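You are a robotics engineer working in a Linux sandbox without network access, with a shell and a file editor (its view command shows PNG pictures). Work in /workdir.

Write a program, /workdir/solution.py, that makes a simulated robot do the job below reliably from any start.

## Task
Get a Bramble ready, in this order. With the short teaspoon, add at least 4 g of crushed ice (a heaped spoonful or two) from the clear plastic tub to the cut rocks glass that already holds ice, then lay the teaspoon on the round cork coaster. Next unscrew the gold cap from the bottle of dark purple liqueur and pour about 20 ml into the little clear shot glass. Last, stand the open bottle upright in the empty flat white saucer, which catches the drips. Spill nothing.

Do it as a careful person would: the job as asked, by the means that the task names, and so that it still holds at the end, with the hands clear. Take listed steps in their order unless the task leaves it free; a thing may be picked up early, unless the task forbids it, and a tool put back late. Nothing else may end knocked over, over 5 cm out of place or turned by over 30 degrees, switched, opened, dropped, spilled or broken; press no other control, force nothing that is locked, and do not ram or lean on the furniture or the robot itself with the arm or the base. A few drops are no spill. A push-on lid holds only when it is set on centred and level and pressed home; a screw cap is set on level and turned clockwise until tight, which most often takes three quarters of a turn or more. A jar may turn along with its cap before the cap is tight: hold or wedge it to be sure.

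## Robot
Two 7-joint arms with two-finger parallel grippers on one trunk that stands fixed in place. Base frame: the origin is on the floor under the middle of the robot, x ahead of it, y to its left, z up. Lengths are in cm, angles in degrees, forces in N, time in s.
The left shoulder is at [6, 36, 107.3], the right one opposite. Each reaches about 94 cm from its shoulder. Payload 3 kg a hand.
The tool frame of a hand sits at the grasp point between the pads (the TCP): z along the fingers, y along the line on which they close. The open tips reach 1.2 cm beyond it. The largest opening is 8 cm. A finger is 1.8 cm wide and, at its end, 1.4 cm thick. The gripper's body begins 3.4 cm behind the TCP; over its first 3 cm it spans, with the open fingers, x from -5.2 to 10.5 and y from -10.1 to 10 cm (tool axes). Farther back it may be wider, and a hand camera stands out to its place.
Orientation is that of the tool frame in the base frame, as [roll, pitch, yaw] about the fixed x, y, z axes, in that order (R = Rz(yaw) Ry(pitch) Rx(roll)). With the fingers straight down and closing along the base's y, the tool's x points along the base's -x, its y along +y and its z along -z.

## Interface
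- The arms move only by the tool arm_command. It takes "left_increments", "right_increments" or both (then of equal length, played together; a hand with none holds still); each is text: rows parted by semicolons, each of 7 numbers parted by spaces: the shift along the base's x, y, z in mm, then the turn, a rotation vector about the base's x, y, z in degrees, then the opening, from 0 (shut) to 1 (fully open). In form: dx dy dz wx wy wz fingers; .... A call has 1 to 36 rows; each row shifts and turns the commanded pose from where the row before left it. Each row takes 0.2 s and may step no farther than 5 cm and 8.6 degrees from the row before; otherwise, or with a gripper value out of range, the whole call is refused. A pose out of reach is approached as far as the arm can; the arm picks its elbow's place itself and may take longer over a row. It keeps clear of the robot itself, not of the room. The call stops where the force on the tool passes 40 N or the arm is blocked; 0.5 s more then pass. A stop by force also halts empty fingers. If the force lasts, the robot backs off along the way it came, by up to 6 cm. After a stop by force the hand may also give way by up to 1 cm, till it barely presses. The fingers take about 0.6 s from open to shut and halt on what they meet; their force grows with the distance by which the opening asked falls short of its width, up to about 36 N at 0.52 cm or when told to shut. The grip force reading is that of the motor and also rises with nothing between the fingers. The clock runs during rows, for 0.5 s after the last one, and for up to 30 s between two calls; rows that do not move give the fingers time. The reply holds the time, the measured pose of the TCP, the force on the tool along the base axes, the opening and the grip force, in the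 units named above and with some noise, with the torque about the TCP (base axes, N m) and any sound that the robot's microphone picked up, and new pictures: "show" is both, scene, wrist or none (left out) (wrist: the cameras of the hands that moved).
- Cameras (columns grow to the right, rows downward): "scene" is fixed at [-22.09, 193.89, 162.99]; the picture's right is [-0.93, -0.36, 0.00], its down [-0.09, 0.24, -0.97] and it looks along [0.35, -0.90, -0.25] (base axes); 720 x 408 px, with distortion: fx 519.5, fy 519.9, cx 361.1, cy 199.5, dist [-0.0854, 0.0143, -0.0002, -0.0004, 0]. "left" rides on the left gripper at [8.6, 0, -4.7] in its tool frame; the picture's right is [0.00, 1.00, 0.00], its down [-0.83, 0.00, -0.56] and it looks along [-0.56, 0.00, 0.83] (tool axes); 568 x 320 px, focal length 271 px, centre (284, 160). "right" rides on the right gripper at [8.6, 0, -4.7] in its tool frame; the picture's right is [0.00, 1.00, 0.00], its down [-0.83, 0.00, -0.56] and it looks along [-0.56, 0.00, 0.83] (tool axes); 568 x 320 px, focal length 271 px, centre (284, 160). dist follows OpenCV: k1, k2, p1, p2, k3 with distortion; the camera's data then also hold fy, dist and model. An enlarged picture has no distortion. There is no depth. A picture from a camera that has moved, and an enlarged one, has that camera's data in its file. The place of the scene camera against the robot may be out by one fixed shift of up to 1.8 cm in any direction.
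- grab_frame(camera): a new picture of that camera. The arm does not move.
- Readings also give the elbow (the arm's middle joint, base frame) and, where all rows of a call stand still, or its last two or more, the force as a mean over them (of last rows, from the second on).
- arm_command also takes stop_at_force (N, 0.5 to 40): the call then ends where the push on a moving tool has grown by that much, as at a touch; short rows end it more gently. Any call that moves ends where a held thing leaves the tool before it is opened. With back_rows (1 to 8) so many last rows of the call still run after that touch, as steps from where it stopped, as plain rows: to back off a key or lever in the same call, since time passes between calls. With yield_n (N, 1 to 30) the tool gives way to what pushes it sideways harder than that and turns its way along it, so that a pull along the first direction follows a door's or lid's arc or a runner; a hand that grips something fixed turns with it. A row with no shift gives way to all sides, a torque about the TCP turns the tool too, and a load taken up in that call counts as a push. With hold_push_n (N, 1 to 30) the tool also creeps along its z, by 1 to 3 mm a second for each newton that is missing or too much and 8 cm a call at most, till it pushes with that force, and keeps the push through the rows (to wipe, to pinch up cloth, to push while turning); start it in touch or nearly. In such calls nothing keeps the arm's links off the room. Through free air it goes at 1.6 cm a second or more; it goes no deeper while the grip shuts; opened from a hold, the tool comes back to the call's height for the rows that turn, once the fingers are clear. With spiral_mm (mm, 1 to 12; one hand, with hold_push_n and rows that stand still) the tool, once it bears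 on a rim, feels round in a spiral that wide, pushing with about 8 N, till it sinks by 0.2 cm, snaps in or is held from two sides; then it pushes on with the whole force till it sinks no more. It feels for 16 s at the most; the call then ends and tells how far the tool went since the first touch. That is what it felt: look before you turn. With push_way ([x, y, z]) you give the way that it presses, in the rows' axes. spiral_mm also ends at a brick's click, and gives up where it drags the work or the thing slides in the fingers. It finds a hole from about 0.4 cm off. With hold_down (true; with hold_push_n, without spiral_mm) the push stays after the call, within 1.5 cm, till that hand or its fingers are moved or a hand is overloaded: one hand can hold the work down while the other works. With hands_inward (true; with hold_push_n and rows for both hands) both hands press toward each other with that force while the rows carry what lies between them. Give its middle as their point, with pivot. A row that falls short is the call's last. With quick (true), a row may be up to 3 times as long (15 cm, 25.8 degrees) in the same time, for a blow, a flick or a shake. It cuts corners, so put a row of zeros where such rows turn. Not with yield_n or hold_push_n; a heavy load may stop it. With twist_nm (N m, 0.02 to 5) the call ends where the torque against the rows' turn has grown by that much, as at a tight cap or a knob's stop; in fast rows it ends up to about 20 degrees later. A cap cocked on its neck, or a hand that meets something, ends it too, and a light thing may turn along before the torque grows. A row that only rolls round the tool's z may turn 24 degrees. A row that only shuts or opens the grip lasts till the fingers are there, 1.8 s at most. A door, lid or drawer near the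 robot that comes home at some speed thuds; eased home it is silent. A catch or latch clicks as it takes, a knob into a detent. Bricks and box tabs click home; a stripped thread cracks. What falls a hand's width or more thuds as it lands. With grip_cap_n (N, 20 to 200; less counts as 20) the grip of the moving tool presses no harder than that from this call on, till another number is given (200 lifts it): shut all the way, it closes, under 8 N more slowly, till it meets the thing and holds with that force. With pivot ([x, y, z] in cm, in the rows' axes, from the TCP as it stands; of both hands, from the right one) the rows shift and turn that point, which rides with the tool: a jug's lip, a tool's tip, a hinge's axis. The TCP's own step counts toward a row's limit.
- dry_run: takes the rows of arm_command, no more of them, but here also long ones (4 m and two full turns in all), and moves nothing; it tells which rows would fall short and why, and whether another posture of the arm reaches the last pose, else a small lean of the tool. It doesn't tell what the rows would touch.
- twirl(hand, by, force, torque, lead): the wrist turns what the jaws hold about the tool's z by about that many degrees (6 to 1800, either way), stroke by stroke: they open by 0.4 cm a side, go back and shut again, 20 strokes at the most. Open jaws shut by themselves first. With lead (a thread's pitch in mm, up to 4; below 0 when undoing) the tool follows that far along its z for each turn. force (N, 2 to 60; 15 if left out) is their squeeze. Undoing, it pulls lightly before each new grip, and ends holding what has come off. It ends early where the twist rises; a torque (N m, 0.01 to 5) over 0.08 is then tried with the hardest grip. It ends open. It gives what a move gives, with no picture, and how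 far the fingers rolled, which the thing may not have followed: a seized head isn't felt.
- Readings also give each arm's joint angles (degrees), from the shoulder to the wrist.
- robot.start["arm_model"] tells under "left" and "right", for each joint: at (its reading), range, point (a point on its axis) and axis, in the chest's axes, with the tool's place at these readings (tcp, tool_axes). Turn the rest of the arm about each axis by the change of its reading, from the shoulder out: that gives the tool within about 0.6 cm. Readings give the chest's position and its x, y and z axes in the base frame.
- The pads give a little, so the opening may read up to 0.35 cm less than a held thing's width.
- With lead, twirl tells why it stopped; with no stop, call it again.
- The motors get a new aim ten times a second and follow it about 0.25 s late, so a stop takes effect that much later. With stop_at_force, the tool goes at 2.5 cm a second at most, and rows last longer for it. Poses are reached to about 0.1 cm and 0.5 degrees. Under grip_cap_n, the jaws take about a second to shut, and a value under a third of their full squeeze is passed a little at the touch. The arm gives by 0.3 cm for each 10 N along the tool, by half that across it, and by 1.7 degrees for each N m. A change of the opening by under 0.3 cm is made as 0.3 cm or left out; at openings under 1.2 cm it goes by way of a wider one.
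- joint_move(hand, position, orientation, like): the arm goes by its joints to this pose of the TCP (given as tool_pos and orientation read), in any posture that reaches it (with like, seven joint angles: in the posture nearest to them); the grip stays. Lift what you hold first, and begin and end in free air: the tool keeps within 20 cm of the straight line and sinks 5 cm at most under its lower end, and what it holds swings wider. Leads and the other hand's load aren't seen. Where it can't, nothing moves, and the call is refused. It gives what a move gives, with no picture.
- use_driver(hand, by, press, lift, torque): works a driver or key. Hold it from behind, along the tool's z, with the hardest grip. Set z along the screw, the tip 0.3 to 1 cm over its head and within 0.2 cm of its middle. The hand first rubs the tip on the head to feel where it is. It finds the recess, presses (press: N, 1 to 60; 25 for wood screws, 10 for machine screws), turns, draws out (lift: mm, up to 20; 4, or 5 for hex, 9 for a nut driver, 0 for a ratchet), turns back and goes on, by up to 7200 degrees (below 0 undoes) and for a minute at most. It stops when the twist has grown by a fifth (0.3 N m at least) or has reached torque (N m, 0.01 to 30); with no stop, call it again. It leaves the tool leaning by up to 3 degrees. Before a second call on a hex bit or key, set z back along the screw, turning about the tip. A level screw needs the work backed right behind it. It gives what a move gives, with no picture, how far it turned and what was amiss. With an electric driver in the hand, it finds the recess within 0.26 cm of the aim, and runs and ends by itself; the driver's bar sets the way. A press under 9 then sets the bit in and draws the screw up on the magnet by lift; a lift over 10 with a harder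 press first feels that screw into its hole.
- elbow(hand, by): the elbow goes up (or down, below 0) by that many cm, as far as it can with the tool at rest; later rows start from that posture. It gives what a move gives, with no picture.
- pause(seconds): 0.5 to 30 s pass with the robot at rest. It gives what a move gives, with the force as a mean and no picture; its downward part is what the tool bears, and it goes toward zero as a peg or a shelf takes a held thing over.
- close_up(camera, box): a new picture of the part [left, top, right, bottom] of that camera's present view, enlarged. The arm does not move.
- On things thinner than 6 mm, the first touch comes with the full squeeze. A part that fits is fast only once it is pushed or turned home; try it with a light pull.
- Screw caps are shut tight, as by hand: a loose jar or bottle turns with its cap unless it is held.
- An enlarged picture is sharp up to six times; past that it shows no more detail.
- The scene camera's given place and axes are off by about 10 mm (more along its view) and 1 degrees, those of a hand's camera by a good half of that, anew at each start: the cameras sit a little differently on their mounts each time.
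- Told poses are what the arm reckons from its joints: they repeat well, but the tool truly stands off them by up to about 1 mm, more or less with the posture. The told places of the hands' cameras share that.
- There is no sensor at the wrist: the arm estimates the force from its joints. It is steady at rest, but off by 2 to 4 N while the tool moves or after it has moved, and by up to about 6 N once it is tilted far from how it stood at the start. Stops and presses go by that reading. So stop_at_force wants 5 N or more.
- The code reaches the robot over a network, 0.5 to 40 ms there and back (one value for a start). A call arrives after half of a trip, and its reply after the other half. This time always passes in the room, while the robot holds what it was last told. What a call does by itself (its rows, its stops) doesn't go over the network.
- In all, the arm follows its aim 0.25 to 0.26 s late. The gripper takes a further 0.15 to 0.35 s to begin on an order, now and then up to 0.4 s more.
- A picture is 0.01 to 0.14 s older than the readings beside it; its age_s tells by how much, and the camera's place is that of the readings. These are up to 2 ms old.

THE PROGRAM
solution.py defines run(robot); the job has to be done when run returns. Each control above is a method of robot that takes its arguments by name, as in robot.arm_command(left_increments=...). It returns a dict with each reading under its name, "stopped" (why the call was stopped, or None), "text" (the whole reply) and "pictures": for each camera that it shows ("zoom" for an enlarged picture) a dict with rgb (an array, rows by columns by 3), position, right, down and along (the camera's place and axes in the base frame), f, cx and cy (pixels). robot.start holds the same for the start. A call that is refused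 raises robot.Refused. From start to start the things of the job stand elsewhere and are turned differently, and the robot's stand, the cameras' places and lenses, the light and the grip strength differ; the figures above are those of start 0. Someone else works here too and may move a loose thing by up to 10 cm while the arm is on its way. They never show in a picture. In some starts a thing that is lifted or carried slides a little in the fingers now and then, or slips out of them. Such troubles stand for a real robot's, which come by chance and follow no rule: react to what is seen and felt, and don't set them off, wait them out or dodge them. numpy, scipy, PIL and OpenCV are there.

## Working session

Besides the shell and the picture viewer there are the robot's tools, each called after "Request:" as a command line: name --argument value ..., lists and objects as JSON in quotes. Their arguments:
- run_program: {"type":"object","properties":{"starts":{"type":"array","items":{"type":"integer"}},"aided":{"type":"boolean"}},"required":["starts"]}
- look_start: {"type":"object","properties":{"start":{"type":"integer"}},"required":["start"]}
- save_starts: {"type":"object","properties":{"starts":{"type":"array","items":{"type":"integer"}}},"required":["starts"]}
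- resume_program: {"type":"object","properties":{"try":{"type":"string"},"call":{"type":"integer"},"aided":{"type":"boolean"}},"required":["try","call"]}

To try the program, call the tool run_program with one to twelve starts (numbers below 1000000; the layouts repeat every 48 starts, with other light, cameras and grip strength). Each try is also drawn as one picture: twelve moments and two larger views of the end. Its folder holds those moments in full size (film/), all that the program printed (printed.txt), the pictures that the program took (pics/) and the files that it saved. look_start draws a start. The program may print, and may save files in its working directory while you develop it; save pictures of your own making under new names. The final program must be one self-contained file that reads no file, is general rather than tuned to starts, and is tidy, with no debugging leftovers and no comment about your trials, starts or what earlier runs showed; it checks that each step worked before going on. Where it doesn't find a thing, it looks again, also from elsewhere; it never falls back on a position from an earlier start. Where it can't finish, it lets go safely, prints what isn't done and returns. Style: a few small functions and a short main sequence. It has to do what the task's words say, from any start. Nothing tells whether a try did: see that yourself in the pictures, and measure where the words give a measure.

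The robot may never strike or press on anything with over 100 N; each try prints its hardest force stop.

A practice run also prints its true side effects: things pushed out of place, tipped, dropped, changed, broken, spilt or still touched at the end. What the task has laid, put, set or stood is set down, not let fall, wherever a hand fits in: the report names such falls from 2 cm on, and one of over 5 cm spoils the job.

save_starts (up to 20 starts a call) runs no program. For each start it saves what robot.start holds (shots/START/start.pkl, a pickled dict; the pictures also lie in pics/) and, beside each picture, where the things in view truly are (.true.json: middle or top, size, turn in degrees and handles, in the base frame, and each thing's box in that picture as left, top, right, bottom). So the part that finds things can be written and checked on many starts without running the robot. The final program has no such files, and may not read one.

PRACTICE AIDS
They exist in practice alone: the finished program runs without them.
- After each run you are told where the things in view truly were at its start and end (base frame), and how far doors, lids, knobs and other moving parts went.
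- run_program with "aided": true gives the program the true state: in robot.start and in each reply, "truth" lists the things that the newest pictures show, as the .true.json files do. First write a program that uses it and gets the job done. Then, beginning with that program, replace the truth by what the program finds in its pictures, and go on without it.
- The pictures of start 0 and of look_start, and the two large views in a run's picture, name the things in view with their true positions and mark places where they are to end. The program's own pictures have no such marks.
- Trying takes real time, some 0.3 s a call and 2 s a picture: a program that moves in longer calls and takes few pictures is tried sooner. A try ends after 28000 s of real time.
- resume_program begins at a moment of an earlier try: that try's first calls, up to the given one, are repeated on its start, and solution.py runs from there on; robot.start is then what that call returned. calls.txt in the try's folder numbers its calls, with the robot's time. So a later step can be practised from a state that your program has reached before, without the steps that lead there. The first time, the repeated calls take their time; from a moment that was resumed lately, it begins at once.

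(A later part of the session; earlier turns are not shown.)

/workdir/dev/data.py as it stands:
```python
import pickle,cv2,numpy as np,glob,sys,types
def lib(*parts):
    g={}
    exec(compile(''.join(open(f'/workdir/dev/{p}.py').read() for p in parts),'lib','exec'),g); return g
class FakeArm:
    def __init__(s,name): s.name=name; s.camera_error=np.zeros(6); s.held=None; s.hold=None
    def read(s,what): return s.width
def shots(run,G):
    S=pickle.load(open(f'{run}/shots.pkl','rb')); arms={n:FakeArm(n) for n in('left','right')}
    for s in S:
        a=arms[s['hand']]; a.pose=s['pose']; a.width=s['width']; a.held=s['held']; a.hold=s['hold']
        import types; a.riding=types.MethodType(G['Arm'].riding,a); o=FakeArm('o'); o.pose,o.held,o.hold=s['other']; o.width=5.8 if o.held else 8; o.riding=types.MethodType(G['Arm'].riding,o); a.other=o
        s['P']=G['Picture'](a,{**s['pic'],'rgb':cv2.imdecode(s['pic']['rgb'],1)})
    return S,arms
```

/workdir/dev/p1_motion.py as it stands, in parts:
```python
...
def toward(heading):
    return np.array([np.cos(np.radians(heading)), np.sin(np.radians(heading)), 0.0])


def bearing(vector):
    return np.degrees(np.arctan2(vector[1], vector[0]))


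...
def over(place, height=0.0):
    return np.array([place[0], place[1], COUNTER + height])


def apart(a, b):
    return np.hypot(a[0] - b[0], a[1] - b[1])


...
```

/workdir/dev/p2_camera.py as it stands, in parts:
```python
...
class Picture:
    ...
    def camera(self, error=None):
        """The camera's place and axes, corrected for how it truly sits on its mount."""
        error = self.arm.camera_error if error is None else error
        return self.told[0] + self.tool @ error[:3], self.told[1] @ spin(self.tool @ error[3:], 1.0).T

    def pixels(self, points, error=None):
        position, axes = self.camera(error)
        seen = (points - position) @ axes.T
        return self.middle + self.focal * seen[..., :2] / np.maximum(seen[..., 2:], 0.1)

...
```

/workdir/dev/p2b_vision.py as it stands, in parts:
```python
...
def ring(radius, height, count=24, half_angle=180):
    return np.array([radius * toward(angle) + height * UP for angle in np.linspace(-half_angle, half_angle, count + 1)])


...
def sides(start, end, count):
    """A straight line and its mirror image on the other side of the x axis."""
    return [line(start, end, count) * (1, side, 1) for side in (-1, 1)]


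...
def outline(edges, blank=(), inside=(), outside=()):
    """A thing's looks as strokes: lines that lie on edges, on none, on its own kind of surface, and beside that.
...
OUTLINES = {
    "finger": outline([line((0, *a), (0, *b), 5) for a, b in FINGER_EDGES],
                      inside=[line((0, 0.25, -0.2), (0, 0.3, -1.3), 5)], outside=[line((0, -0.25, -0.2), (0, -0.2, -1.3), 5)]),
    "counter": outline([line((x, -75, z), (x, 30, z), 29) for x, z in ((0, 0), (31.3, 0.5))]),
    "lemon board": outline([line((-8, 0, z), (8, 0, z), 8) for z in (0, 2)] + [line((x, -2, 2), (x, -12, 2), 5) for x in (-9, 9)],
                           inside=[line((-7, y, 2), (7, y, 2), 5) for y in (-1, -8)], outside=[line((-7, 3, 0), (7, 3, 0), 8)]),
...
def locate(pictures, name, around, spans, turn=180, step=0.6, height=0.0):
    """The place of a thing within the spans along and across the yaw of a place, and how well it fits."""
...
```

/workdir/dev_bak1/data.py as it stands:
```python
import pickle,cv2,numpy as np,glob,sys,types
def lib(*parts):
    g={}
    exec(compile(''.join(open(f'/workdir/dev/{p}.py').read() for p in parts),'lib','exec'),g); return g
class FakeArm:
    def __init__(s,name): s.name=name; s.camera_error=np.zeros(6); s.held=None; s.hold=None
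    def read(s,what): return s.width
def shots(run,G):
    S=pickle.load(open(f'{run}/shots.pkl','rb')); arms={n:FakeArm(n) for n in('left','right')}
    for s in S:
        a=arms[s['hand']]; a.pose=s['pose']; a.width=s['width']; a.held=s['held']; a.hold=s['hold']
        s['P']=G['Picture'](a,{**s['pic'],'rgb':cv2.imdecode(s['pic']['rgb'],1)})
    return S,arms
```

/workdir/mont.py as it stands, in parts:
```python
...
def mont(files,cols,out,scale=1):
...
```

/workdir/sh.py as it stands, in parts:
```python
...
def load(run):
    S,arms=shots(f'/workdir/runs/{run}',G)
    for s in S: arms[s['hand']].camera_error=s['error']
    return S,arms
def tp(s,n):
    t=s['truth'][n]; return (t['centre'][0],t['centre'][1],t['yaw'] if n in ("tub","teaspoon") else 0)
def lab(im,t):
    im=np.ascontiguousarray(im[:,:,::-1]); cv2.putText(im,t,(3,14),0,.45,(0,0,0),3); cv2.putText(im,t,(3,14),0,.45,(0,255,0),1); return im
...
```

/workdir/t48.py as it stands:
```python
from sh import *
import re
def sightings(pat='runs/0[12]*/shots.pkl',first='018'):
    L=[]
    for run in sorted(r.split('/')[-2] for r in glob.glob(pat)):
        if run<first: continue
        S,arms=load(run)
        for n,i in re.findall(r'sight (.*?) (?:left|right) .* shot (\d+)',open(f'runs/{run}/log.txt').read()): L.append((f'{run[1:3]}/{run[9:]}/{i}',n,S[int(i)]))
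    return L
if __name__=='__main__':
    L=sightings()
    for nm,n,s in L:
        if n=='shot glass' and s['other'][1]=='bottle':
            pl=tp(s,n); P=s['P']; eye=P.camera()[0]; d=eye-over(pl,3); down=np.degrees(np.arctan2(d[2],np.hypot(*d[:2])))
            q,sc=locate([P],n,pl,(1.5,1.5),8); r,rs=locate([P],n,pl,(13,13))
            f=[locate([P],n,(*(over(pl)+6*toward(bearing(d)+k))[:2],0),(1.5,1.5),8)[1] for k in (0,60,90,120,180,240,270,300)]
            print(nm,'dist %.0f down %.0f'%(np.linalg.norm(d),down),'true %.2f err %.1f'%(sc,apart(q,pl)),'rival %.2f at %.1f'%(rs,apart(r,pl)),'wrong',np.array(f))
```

View /workdir/v/a.png

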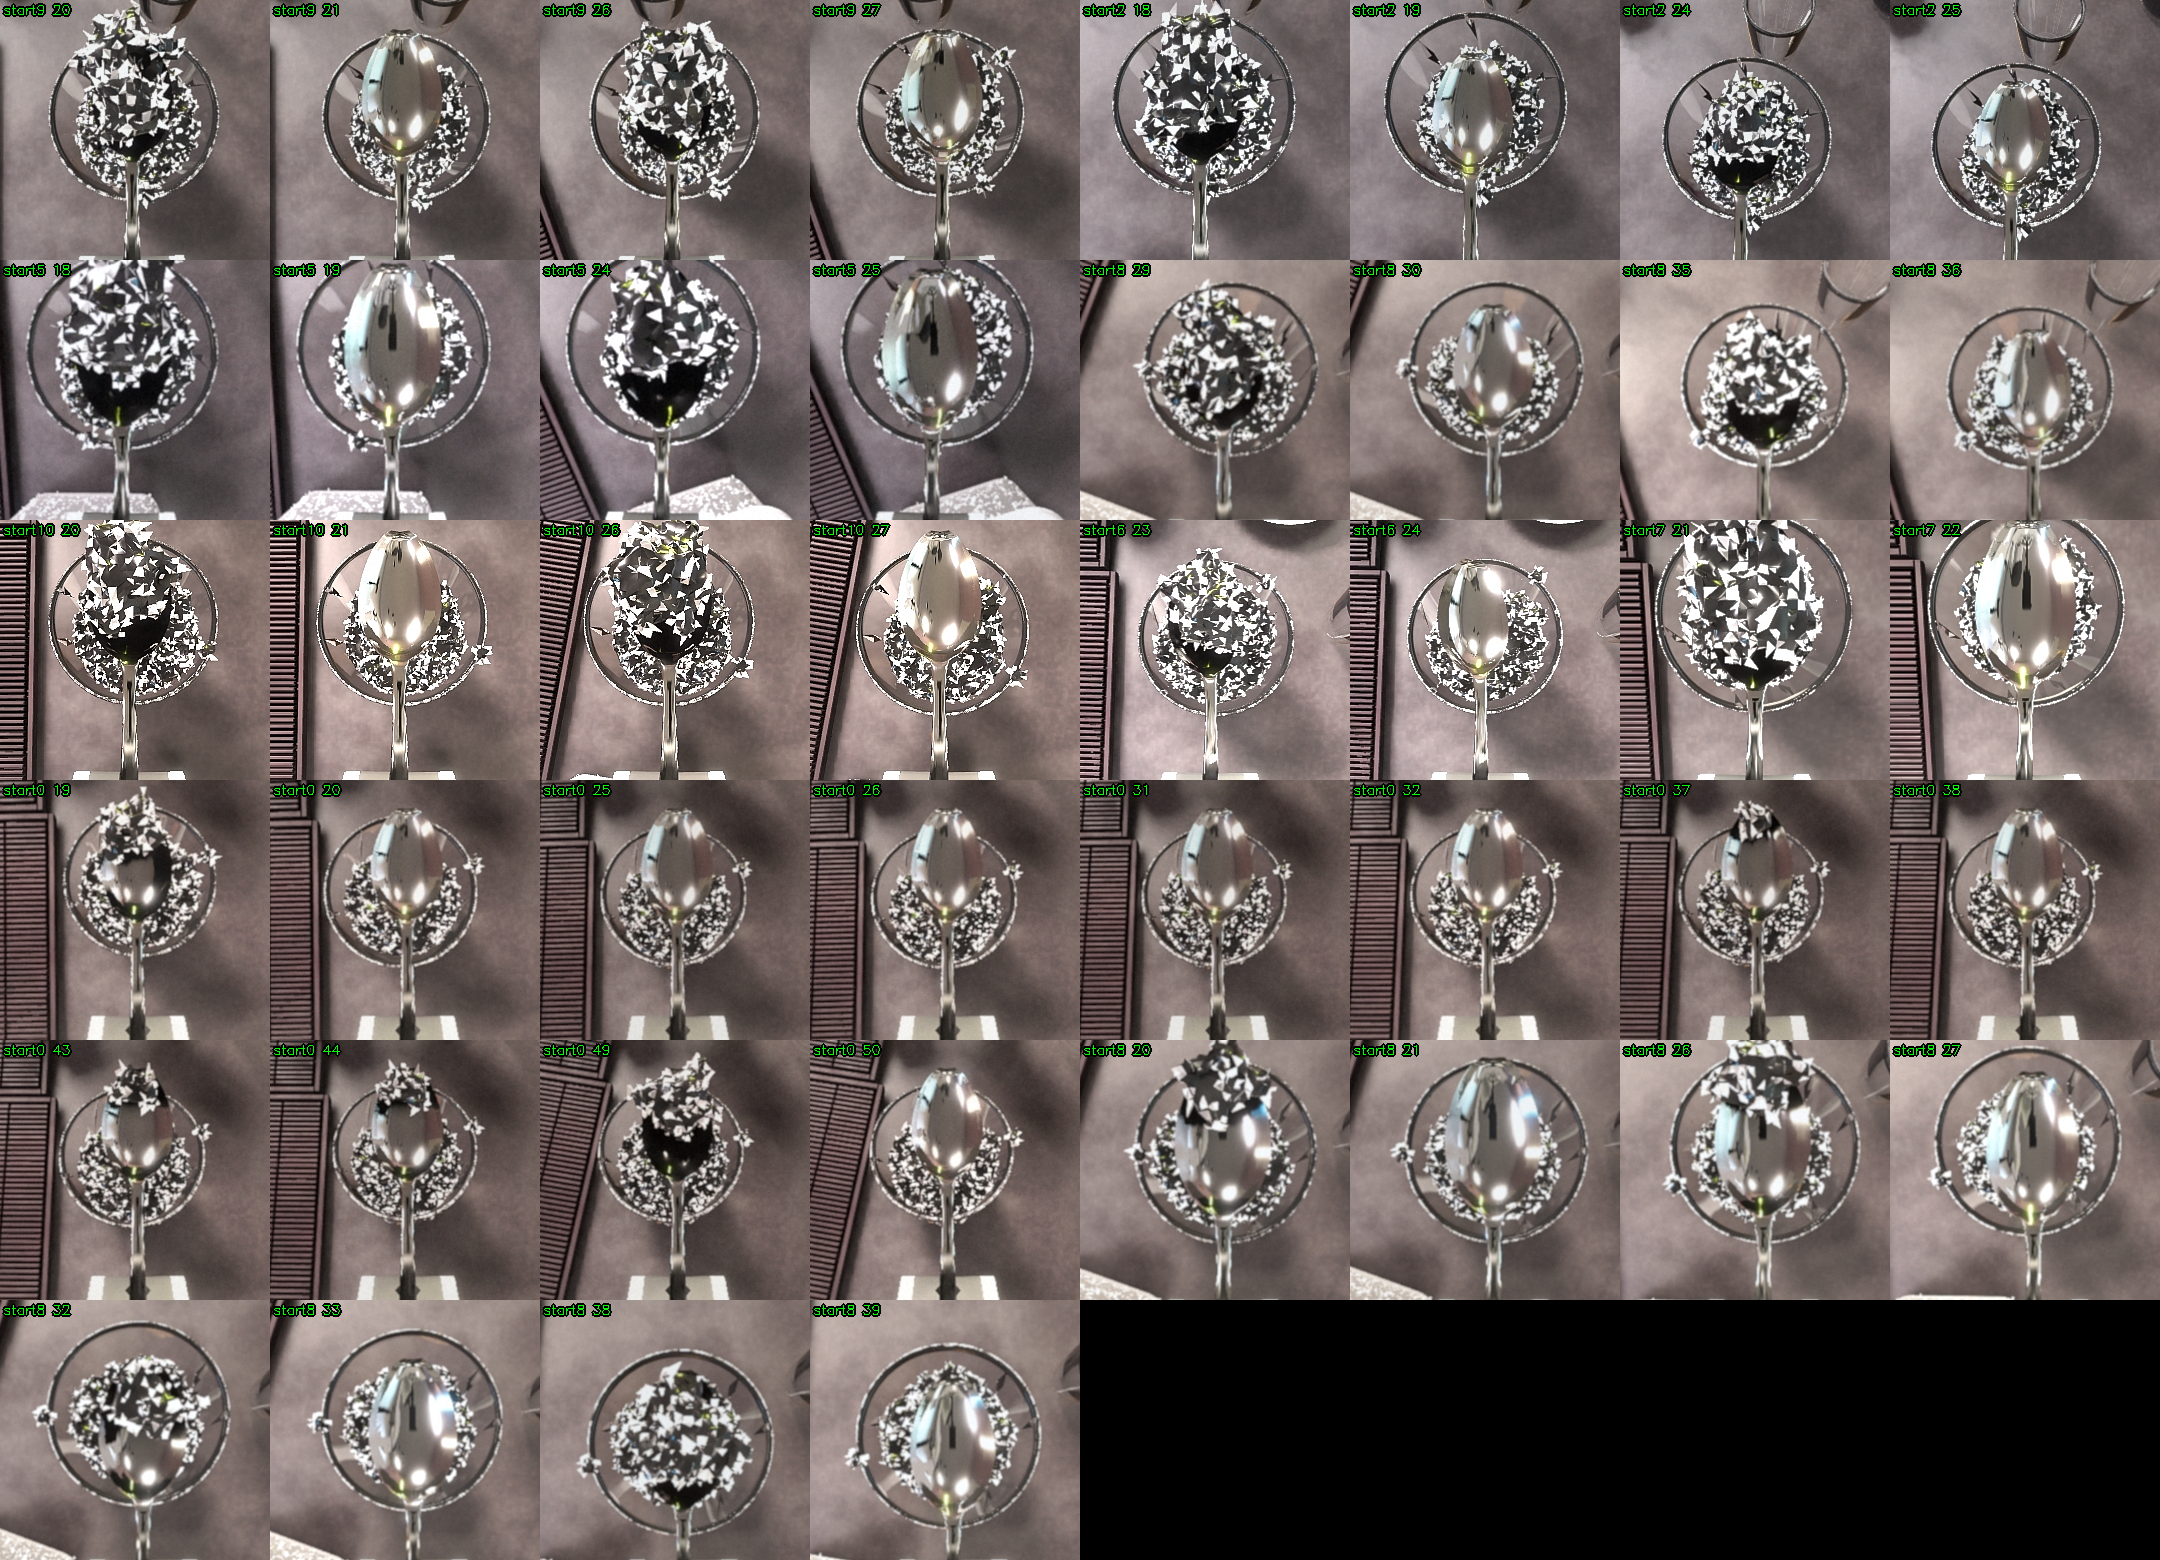

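```bash
cd /workdir && cat > t51.py <<'EOF'
from sh import *
ims=[]
for run in sys.argv[1:]:
    S,_=load(run)
    for i in (3,4,5,6):
        s=S[i]; P=s['P']; P.arm.camera_error=S[-1]['error'] if S[-1]['hand']==s['hand'] else [t for t in S if t['hand']==s['hand']][-1]['error']
        c=over(tp(S[8],'rocks glass'),4); x,y=P.pixels(c).astype(int)
        im=cv2.getRectSubPix(P.rgb,(110,110),(float(x),float(y)))
        ims.append(lab(cv2.resize(im,(220,220),interpolation=cv2.INTER_CUBIC),f'{run[4:]} {i}'))
mont(ims,8,'v/a.png')
EOF
python3 t51.py 019_start9 019_start2 019_start5 019_start8 019_start10 018_start0
```

```text
(no output)
```

View /workdir/v/a.png

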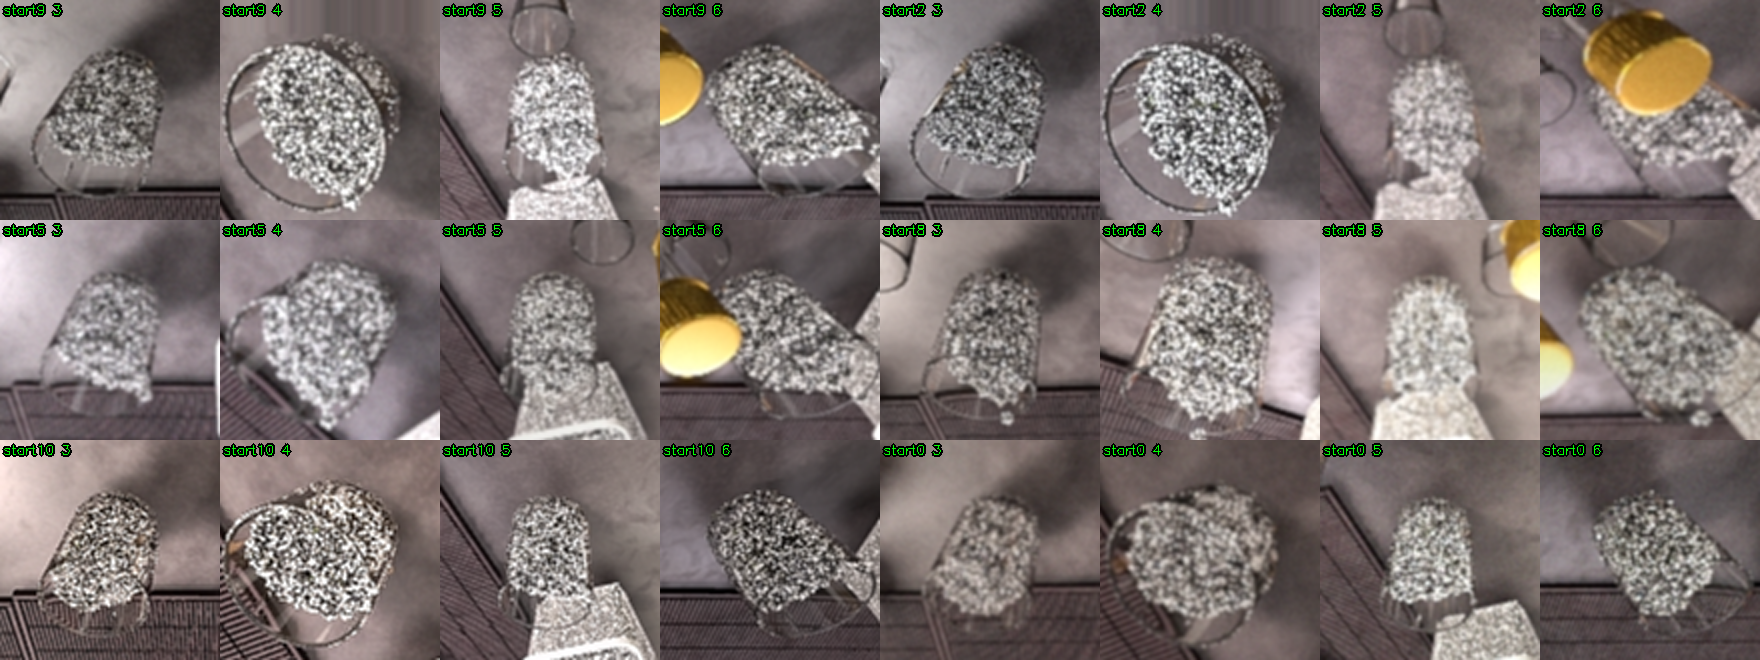

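```bash
cd /workdir && cat > t52.py <<'EOF'
from sh import *
from t48 import sightings
L=[(nm,s) for nm,n,s in sightings() if n=='shot glass' and s['other'][1]=='bottle' and s['tag']=='pour' and not nm.startswith('19/10/4')]
Z=[]
for run in sorted(r.split('/')[-2] for r in glob.glob('runs/01[89]*/shots.pkl')):
    S,arms=load(run); I=[i for i,s in enumerate(S) if s['tag']=='wall_brightness']
    if I: Z+=[(f'{run[1:3]}/{run[9:]}/z{i}',S[i]) for i in (I[0],I[-1])]
CAND={'old':OUTLINES['shot glass'],
 'sides':outline(sides((0,1.93,.9),(0,2.45,5.8),8)),
 'sides+blank':outline(sides((0,1.93,.9),(0,2.45,5.8),8),blank=sides((0,2.5,.9),(0,3.0,5.),4)+sides((0,1.2,1.5),(0,1.5,5.),2)),
 'sides+ring':outline([*sides((0,1.93,.9),(0,2.45,5.8),8),ring(1.93,.9,4,60)]),
 'sides+rim':outline([*sides((0,1.93,.9),(0,2.45,5.8),8),ring(2.35,6,12)])}
for c,o in CAND.items():
    OUTLINES['shot glass']=o; n='shot glass'; print(c)
    for nm,s in L+Z:
        pl=tp(s,n); P=s['P']; d=P.camera()[0]-over(pl,3)
        q,sc=locate([P],n,pl,(1.5,1.5),8)
        f=[locate([P],n,(*(over(pl)+r*toward(bearing(d)+k))[:2],0),(1.5,1.5),8)[1] for r in ((3.5,6,9) if 'z' not in nm else (3.5,)) for k in (45,90,135,225,270,315)]
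        print('  %s %.2f/%.1f [%.2f]'%(nm,sc,apart(q,pl),max(f)),end='')
    print()
EOF
python3 t52.py
```

```text
old
  18/0/62 0.58/0.0 [0.36]  18/8/53 0.61/0.4 [0.57]  19/10/39 0.29/0.7 [0.40]  19/2/37 0.71/0.3 [0.37]  19/5/37 0.46/0.2 [0.48]  19/8/48 0.59/0.2 [0.56]  19/9/39 0.47/0.0 [0.31]  18/0/z63 0.71/0.3 [0.28]  18/0/z99 0.77/0.1 [0.29]  18/8/z54 0.74/0.4 [0.55]  18/8/z114 0.77/0.3 [0.42]  19/2/z38 0.82/0.1 [0.34]  19/2/z82 0.83/0.1 [0.35]  19/5/z38 0.51/0.3 [0.26]  19/5/z73 0.58/0.2 [0.32]  19/8/z49 0.74/0.4 [0.53]  19/8/z110 0.74/0.3 [0.55]  19/9/z40 0.75/0.3 [0.28]  19/9/z78 0.69/0.3 [0.27]
sides
  18/0/62 0.58/1.3 [0.44]  18/8/53 0.63/0.6 [0.57]  19/10/39 0.27/1.8 [0.07]  19/2/37 0.69/0.8 [0.43]  19/5/37 0.48/1.3 [0.30]  19/8/48 0.63/0.3 [0.57]  19/9/39 0.32/0.5 [0.39]  18/0/z63 0.77/0.1 [0.61]  18/0/z99 0.77/0.2 [0.61]  18/8/z54 0.61/1.6 [0.53]  18/8/z114 0.79/0.3 [0.60]  19/2/z38 0.73/0.4 [0.56]  19/2/z82 0.75/0.4 [0.43]  19/5/z38 0.72/0.9 [0.37]  19/5/z73 0.66/1.3 [0.35]  19/8/z49 0.64/1.6 [0.56]  19/8/z110 0.79/0.1 [0.67]  19/9/z40 0.67/1.1 [0.37]  19/9/z78 0.69/1.1 [0.37]
sides+blank
  18/0/62 0.64/1.0 [0.40]  18/8/53 0.59/0.9 [0.50]  19/10/39 0.48/0.6 [0.27]  19/2/37 0.63/0.8 [0.55]  19/5/37 0.65/1.3 [0.38]  19/8/48 0.59/0.7 [0.49]  19/9/39 0.34/1.0 [0.44]  18/0/z63 0.78/0.1 [0.46]  18/0/z99 0.82/0.2 [0.44]  18/8/z54 0.54/0.9 [0.44]  18/8/z114 0.72/0.1 [0.50]  19/2/z38 0.69/0.4 [0.49]  19/2/z82 0.81/0.2 [0.39]  19/5/z38 0.68/1.3 [0.43]  19/5/z73 0.79/1.6 [0.48]  19/8/z49 0.60/1.4 [0.45]  19/8/z110 0.70/0.1 [0.53]  19/9/z40 0.63/1.4 [0.35]  19/9/z78 0.77/0.2 [0.45]
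sides+ring
  18/0/62 0.51/0.1 [0.35]  18/8/53 0.57/0.2 [0.42]  19/10/39 0.28/0.2 [0.14]  19/2/37 0.63/0.8 [0.34]  19/5/37 0.43/1.1 [0.27]  19/8/48 0.60/0.1 [0.40]  19/9/39 0.35/0.4 [0.30]  18/0/z63 0.71/0.2 [0.49]  18/0/z99 0.73/1.1 [0.48]  18/8/z54 0.58/0.1 [0.40]  18/8/z114 0.71/1.6 [0.52]  19/2/z38 0.82/0.1 [0.45]  19/2/z82 0.79/0.8 [0.44]  19/5/z38 0.49/1.3 [0.30]  19/5/z73 0.69/1.4 [0.32]  19/8/z49 0.62/0.3 [0.42]  19/8/z110 0.78/1.4 [0.51]  19/9/z40 0.66/1.2 [0.32]  19/9/z78 0.73/1.1 [0.33]
sides+rim
  18/0/62 0.58/0.0 [0.27]  18/8/53 0.59/0.5 [0.38]  19/10/39 0.23/0.2 [0.15]  19/2/37 0.64/0.5 [0.36]  19/5/37 0.40/0.3 [0.28]  19/8/48 0.58/0.3 [0.40]  19/9/39 0.39/0.4 [0.25]  18/0/z63 0.73/0.3 [0.30]  18/0/z99 0.72/0.1 [0.31]  18/8/z54 0.67/0.3 [0.36]  18/8/z114 0.80/0.2 [0.37]  19/2/z38 0.80/0.2 [0.34]  19/2/z82 0.85/0.1 [0.35]  19/5/z38 0.51/0.3 [0.25]  19/5/z73 0.65/0.5 [0.25]  19/8/z49 0.70/0.3 [0.37]  19/8/z110 0.77/0.1 [0.42]  19/9/z40 0.72/0.2 [0.27]  19/9/z78 0.74/0.2 [0.29]
```

```bash
cd /workdir && cat dev/mock.py mockall.sh ed.py dev/data.py; sed -n 1,40p dev/stub_vision.py
```

```text
"""kinematic mock: python3 dev/mock.py starts..."""
import sys,time,traceback; sys.path.insert(0,'/workdir/dev')
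import numpy as np
from scipy.spatial.transform import Rotation
from io_ import things,start
NAMES={'teaspoon':'teaspoon','ice tub':'tub','cut rocks glass':'rocks glass','spare coaster':'coaster','blackberry liqueur bottle':'bottle','shot glass':'shot glass','lemon slice dish':'saucer'}
def build(s):
    G={}
    exec(open('/workdir/dev/p1_motion.py').read(),G)
    exec(open('/workdir/dev/p2_camera.py').read(),G)
    T=things(s)
    exec(open('/workdir/dev/trace.py').read(),G); G['VERBOSE'][0]=V
    def survey(bar):
        G['BAR']=bar
        bar.places={v:(*T[k]['centre'][:2],T[k]['yaw'] if v in('tub','teaspoon') else 0) for k,v in NAMES.items()}
        t=bar.places['tub']; h=(t[2]%180)-90
        bar.edge=(*(G['over'](t)-24*G['toward'](h))[:2],h); al=[bar.along_and_depth(q)[0] for q in bar.places.values()]; bar.fence(min(al)-25,max(80,max(a+G['SHAPES'][n][0] for a,n in zip(al,bar.places))+3))
    exec(open('/workdir/dev/p2b_vision.py').read(),G); exec(open('/workdir/dev/p2c_looks.py').read(),G)
    G['survey']=survey
    G['find']=lambda bar,name,arm=None: bar.places[name]
    G['sight']=lambda *a: True
    G['snapshot']=G['refit']=lambda *a: None
    G['shifted']=lambda P,n,e,*a:(e,1)
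    G['ice_sites']=lambda arm:[np.array([x,y,z]) for x,y,z in[(x,y,z) for (x,y),z in zip(G['product']((-4,-3,-2,0,2,3,4),(-2,0,2)),(6.6,6.,5.8,6.4,6.,5.8,5.8,5.6,5.,4.8,4.6,4.2,4.2,3.8,2.8,4.,2.8,2.8,3.4,2.8,2.8))]]
    L=[0]
    def sl(arm):
        if traceback.extract_stack()[-2].name=='recover': return 0
        L[0]^=1; return L[0]
    G['spoonfuls']=sl
    exec(compile(open('/workdir/dev/p3_job.py').read(),'/workdir/dev/p3_job.py','exec'),G)
    G['trickle']=lambda holder,watcher,glass,way,t: (print('   way',way,holder.read('joint angles').round(),watcher.read('joint angles').round()) if V else 0, holder.follow([G['pouring_pose'](holder,glass,way,90)]))
    return G
class Robot:
    class Refused(Exception): pass
    def __init__(s,k,G):
        s.start=start(k); s.G=G; s.r={a:b for a,b in s.start.items() if a!='pictures'}; s.r['stopped']=None
        s.L={h:G['Linkage'](s.start,h) for h in('left','right')}
    def set(s,h,q):
        p,R,_,_=s.L[h].forward(q[None]); s.r=dict(s.r)
        s.r[h+'_joint angles']=q; s.r[h+'_tool_pos']=p[0]; s.r[h+'_orientation']=Rotation.from_matrix(R[0]).as_euler('xyz',degrees=True)
    def arm_command(s,left_increments=None,right_increments=None,**kw):
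        h='left' if left_increments else 'right'
        rows=np.array([[float(v) for v in r.split()] for r in (left_increments or right_increments).split(';')])
        p=np.array(s.r[h+'_tool_pos']); R=Rotation.from_euler('xyz',s.r[h+'_orientation'],degrees=True).as_matrix(); q=np.array(s.r[h+'_joint angles'])[None]
        for r in rows:
            assert np.linalg.norm(r[:3])<=50 and np.linalg.norm(r[3:6])<=8.6
            p=p+r[:3]/10; R=Rotation.from_rotvec(r[3:6],degrees=True).as_matrix()@R
            q,ok=s.L[h].solve(q,p[None],R[None],3,7)
        s.set(h,q[0]); o=rows[-1][6]; w=s.r[h+'_width']
        if o>0: s.r[h+'_width']=8*o
        elif w>7.9: s.r[h+'_width']=5.8
        elif abs(w-4.8)<.01: s.r[h+'_width']=2.7
        elif abs(w-2.8)<.01: s.r[h+'_width']=.6
        s.r['time']+=.5+.2*len(rows); return s.r
    def dry_run(s,left_increments=None,right_increments=None):
        h='left' if left_increments else 'right'
        rows=np.array([[float(v) for v in r.split()] for r in (left_increments or right_increments).split(';')])
        p=np.array(s.r[h+'_tool_pos']); R=Rotation.from_euler('xyz',s.r[h+'_orientation'],degrees=True).as_matrix(); q=np.array(s.r[h+'_joint angles'])[None]
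        for k,r in enumerate(rows):
            n=int(max(np.linalg.norm(r[:3])/25,np.linalg.norm(r[3:6])/6))+1
            for _ in range(n):
                p=p+r[:3]/10/n; R=Rotation.from_rotvec(r[3:6]/n,degrees=True).as_matrix()@R
                q,ok=s.L[h].solve(q,p[None],R[None],3,7)
                if not ok[0]: return {h+' hand would fall short':'row %d'%k,'text':'row %d'%k}
        return {}
    def joint_move(s,hand,position,orientation,like):
        s.set(hand,np.array(like)); s.r['time']+=2.5; return s.r
    def pause(s,seconds): return s.r
    def twirl(s,hand,**kw): s.r=dict(s.r); s.r[hand+'_width']=2.98; s.r['time']+=33; return s.r
V='-v' in sys.argv
if __name__=='__main__':
    import io,contextlib
    for k in [int(a) for a in sys.argv[1:] if a!='-v']:
        G=build(k); r=Robot(k,G); t=time.time(); buf=io.StringIO()
        try:
            with contextlib.redirect_stdout(sys.stdout if V else buf): G['run'](r)
            print(k,'ok' if 'Not done' not in buf.getvalue() else 'FAIL',round(r.r['time']),'cpu %.0f'%(time.time()-t),[l for l in buf.getvalue().split('\n') if l[:4] in('Setb','Not ')],flush=True)
        except Exception as e:
            tb=traceback.extract_tb(e.__traceback__)
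            print(k,'FAIL',repr(e),[f'{f.name}:{f.lineno}' for f in tb[2:]],flush=True)
export OMP_NUM_THREADS=1 OPENBLAS_NUM_THREADS=1
python3 dev/mock.py $@ $(seq 0 15) > /tmp/ma.txt & python3 dev/mock.py $@ $(seq 16 31) > /tmp/mb.txt; wait; cat /tmp/ma.txt /tmp/mb.txt > /tmp/mall.txt; grep -E "^[0-9]+ (ok|FAIL)" /tmp/mall.txt
def sub(p,*pairs):
    s=open(p).read()
    for a,b in pairs:
        assert a in s,a
        s=s.replace(a,b)
    open(p,'w').write(s)
import pickle,cv2,numpy as np,glob,sys,types
def lib(*parts):
    g={}
    exec(compile(''.join(open(f'/workdir/dev/{p}.py').read() for p in parts),'lib','exec'),g); return g
class FakeArm:
    def __init__(s,name): s.name=name; s.camera_error=np.zeros(6); s.held=None; s.hold=None
    def read(s,what): return s.width
def shots(run,G):
    S=pickle.load(open(f'{run}/shots.pkl','rb')); arms={n:FakeArm(n) for n in('left','right')}
    for s in S:
        a=arms[s['hand']]; a.pose=s['pose']; a.width=s['width']; a.held=s['held']; a.hold=s['hold']
        import types; a.riding=types.MethodType(G['Arm'].riding,a); o=FakeArm('o'); o.pose,o.held,o.hold=s['other']; o.width=5.8 if o.held else 8; o.riding=types.MethodType(G['Arm'].riding,o); a.other=o
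        s['P']=G['Picture'](a,{**s['pic'],'rgb':cv2.imdecode(s['pic']['rgb'],1)})
    return S,arms


def survey(bar):
    t=true_place('tub'); h=(t[2]%180)-90
    bar.places={'tub':t}; bar.edge=(*(over(t)-24*toward(h))[:2],h); bar.fence(-40,82)
    bar.clutter.append(('unknown',(*bar.spot(0,20)[:2],h),(20,200,0,23)))
    for arm,views in zip(bar.arms,(((28,-35),(10,0),(-8,35)),((28,35),(48,0),(68,-35)))):
        for along,turn in views:
            TAG[0]='survey'
            options=list(product((0,-15,15),(42,54,68),(62,50,40)))
            try:
                arm.reach([[view_pose(bar.spot(along,14),d,h+turn+e,down)] for e,d,down in options],[abs(e)/30+d/25-down/30 for e,d,down in options]); snapshot(arm)
            except Setback as e: print('no view',along,e)
        arm.park()
    bar.clutter.pop()
    bar.places={n:true_place(n) for n in TRUTH if n!='cap'}; print(bar.places)
def glance(arm,name):
    TAG[0]='glance '+name; snapshot(arm)
    if name not in SEEN: print('  not seen',name); return False
    arm.bar.places[name]=true_place(name); return True
def find(bar,name,arm=None):
    if arm and glance(arm,name): return bar.places[name]
    point,heading=over(bar.places[name],SHAPES[name][3]/2),None
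    free=sorted((a for a in bar.arms if not a.held),key=lambda a:apart(a.shoulder,point))
    for arm,distances in zip(free*3,[(28,38,52),(45,60),(35,50)]):
        with suppress(Setback):
            heading=look_at(arm,point,name,distances,avoid=heading)
            if glance(arm,name): return bar.places[name]
    raise Setback(f"the {name} is not to be found")
def ice_sites(arm):
    bar=arm.bar; tub=bar.places['tub']; TAG[0]='relief'
    look_at(arm,over(tub,4),'tub',distances=(26,32),downs=(80,70))
    A=close_up(arm,over(tub,5),11); p,R=arm.pose
    arm.follow([(p+5*R[:,1],R)]); B=close_up(arm,over(tub,5),11)
    tub=bar.places['tub']=true_place('tub')
    zs=np.arange(1,8,.2); S=[]
    for z in zs:
        a,b=[np.nan_to_num(P.sample(grid(over(tub,z),toward(tub[2]),toward(tub[2]+90),(8,5.5),.1)).mean(2)) for P in(A,B)]
        a,b=[x-cv2.GaussianBlur(x,(0,0),4) for x in(a,b)]
        m=lambda x:cv2.GaussianBlur(x,(0,0),7)
```

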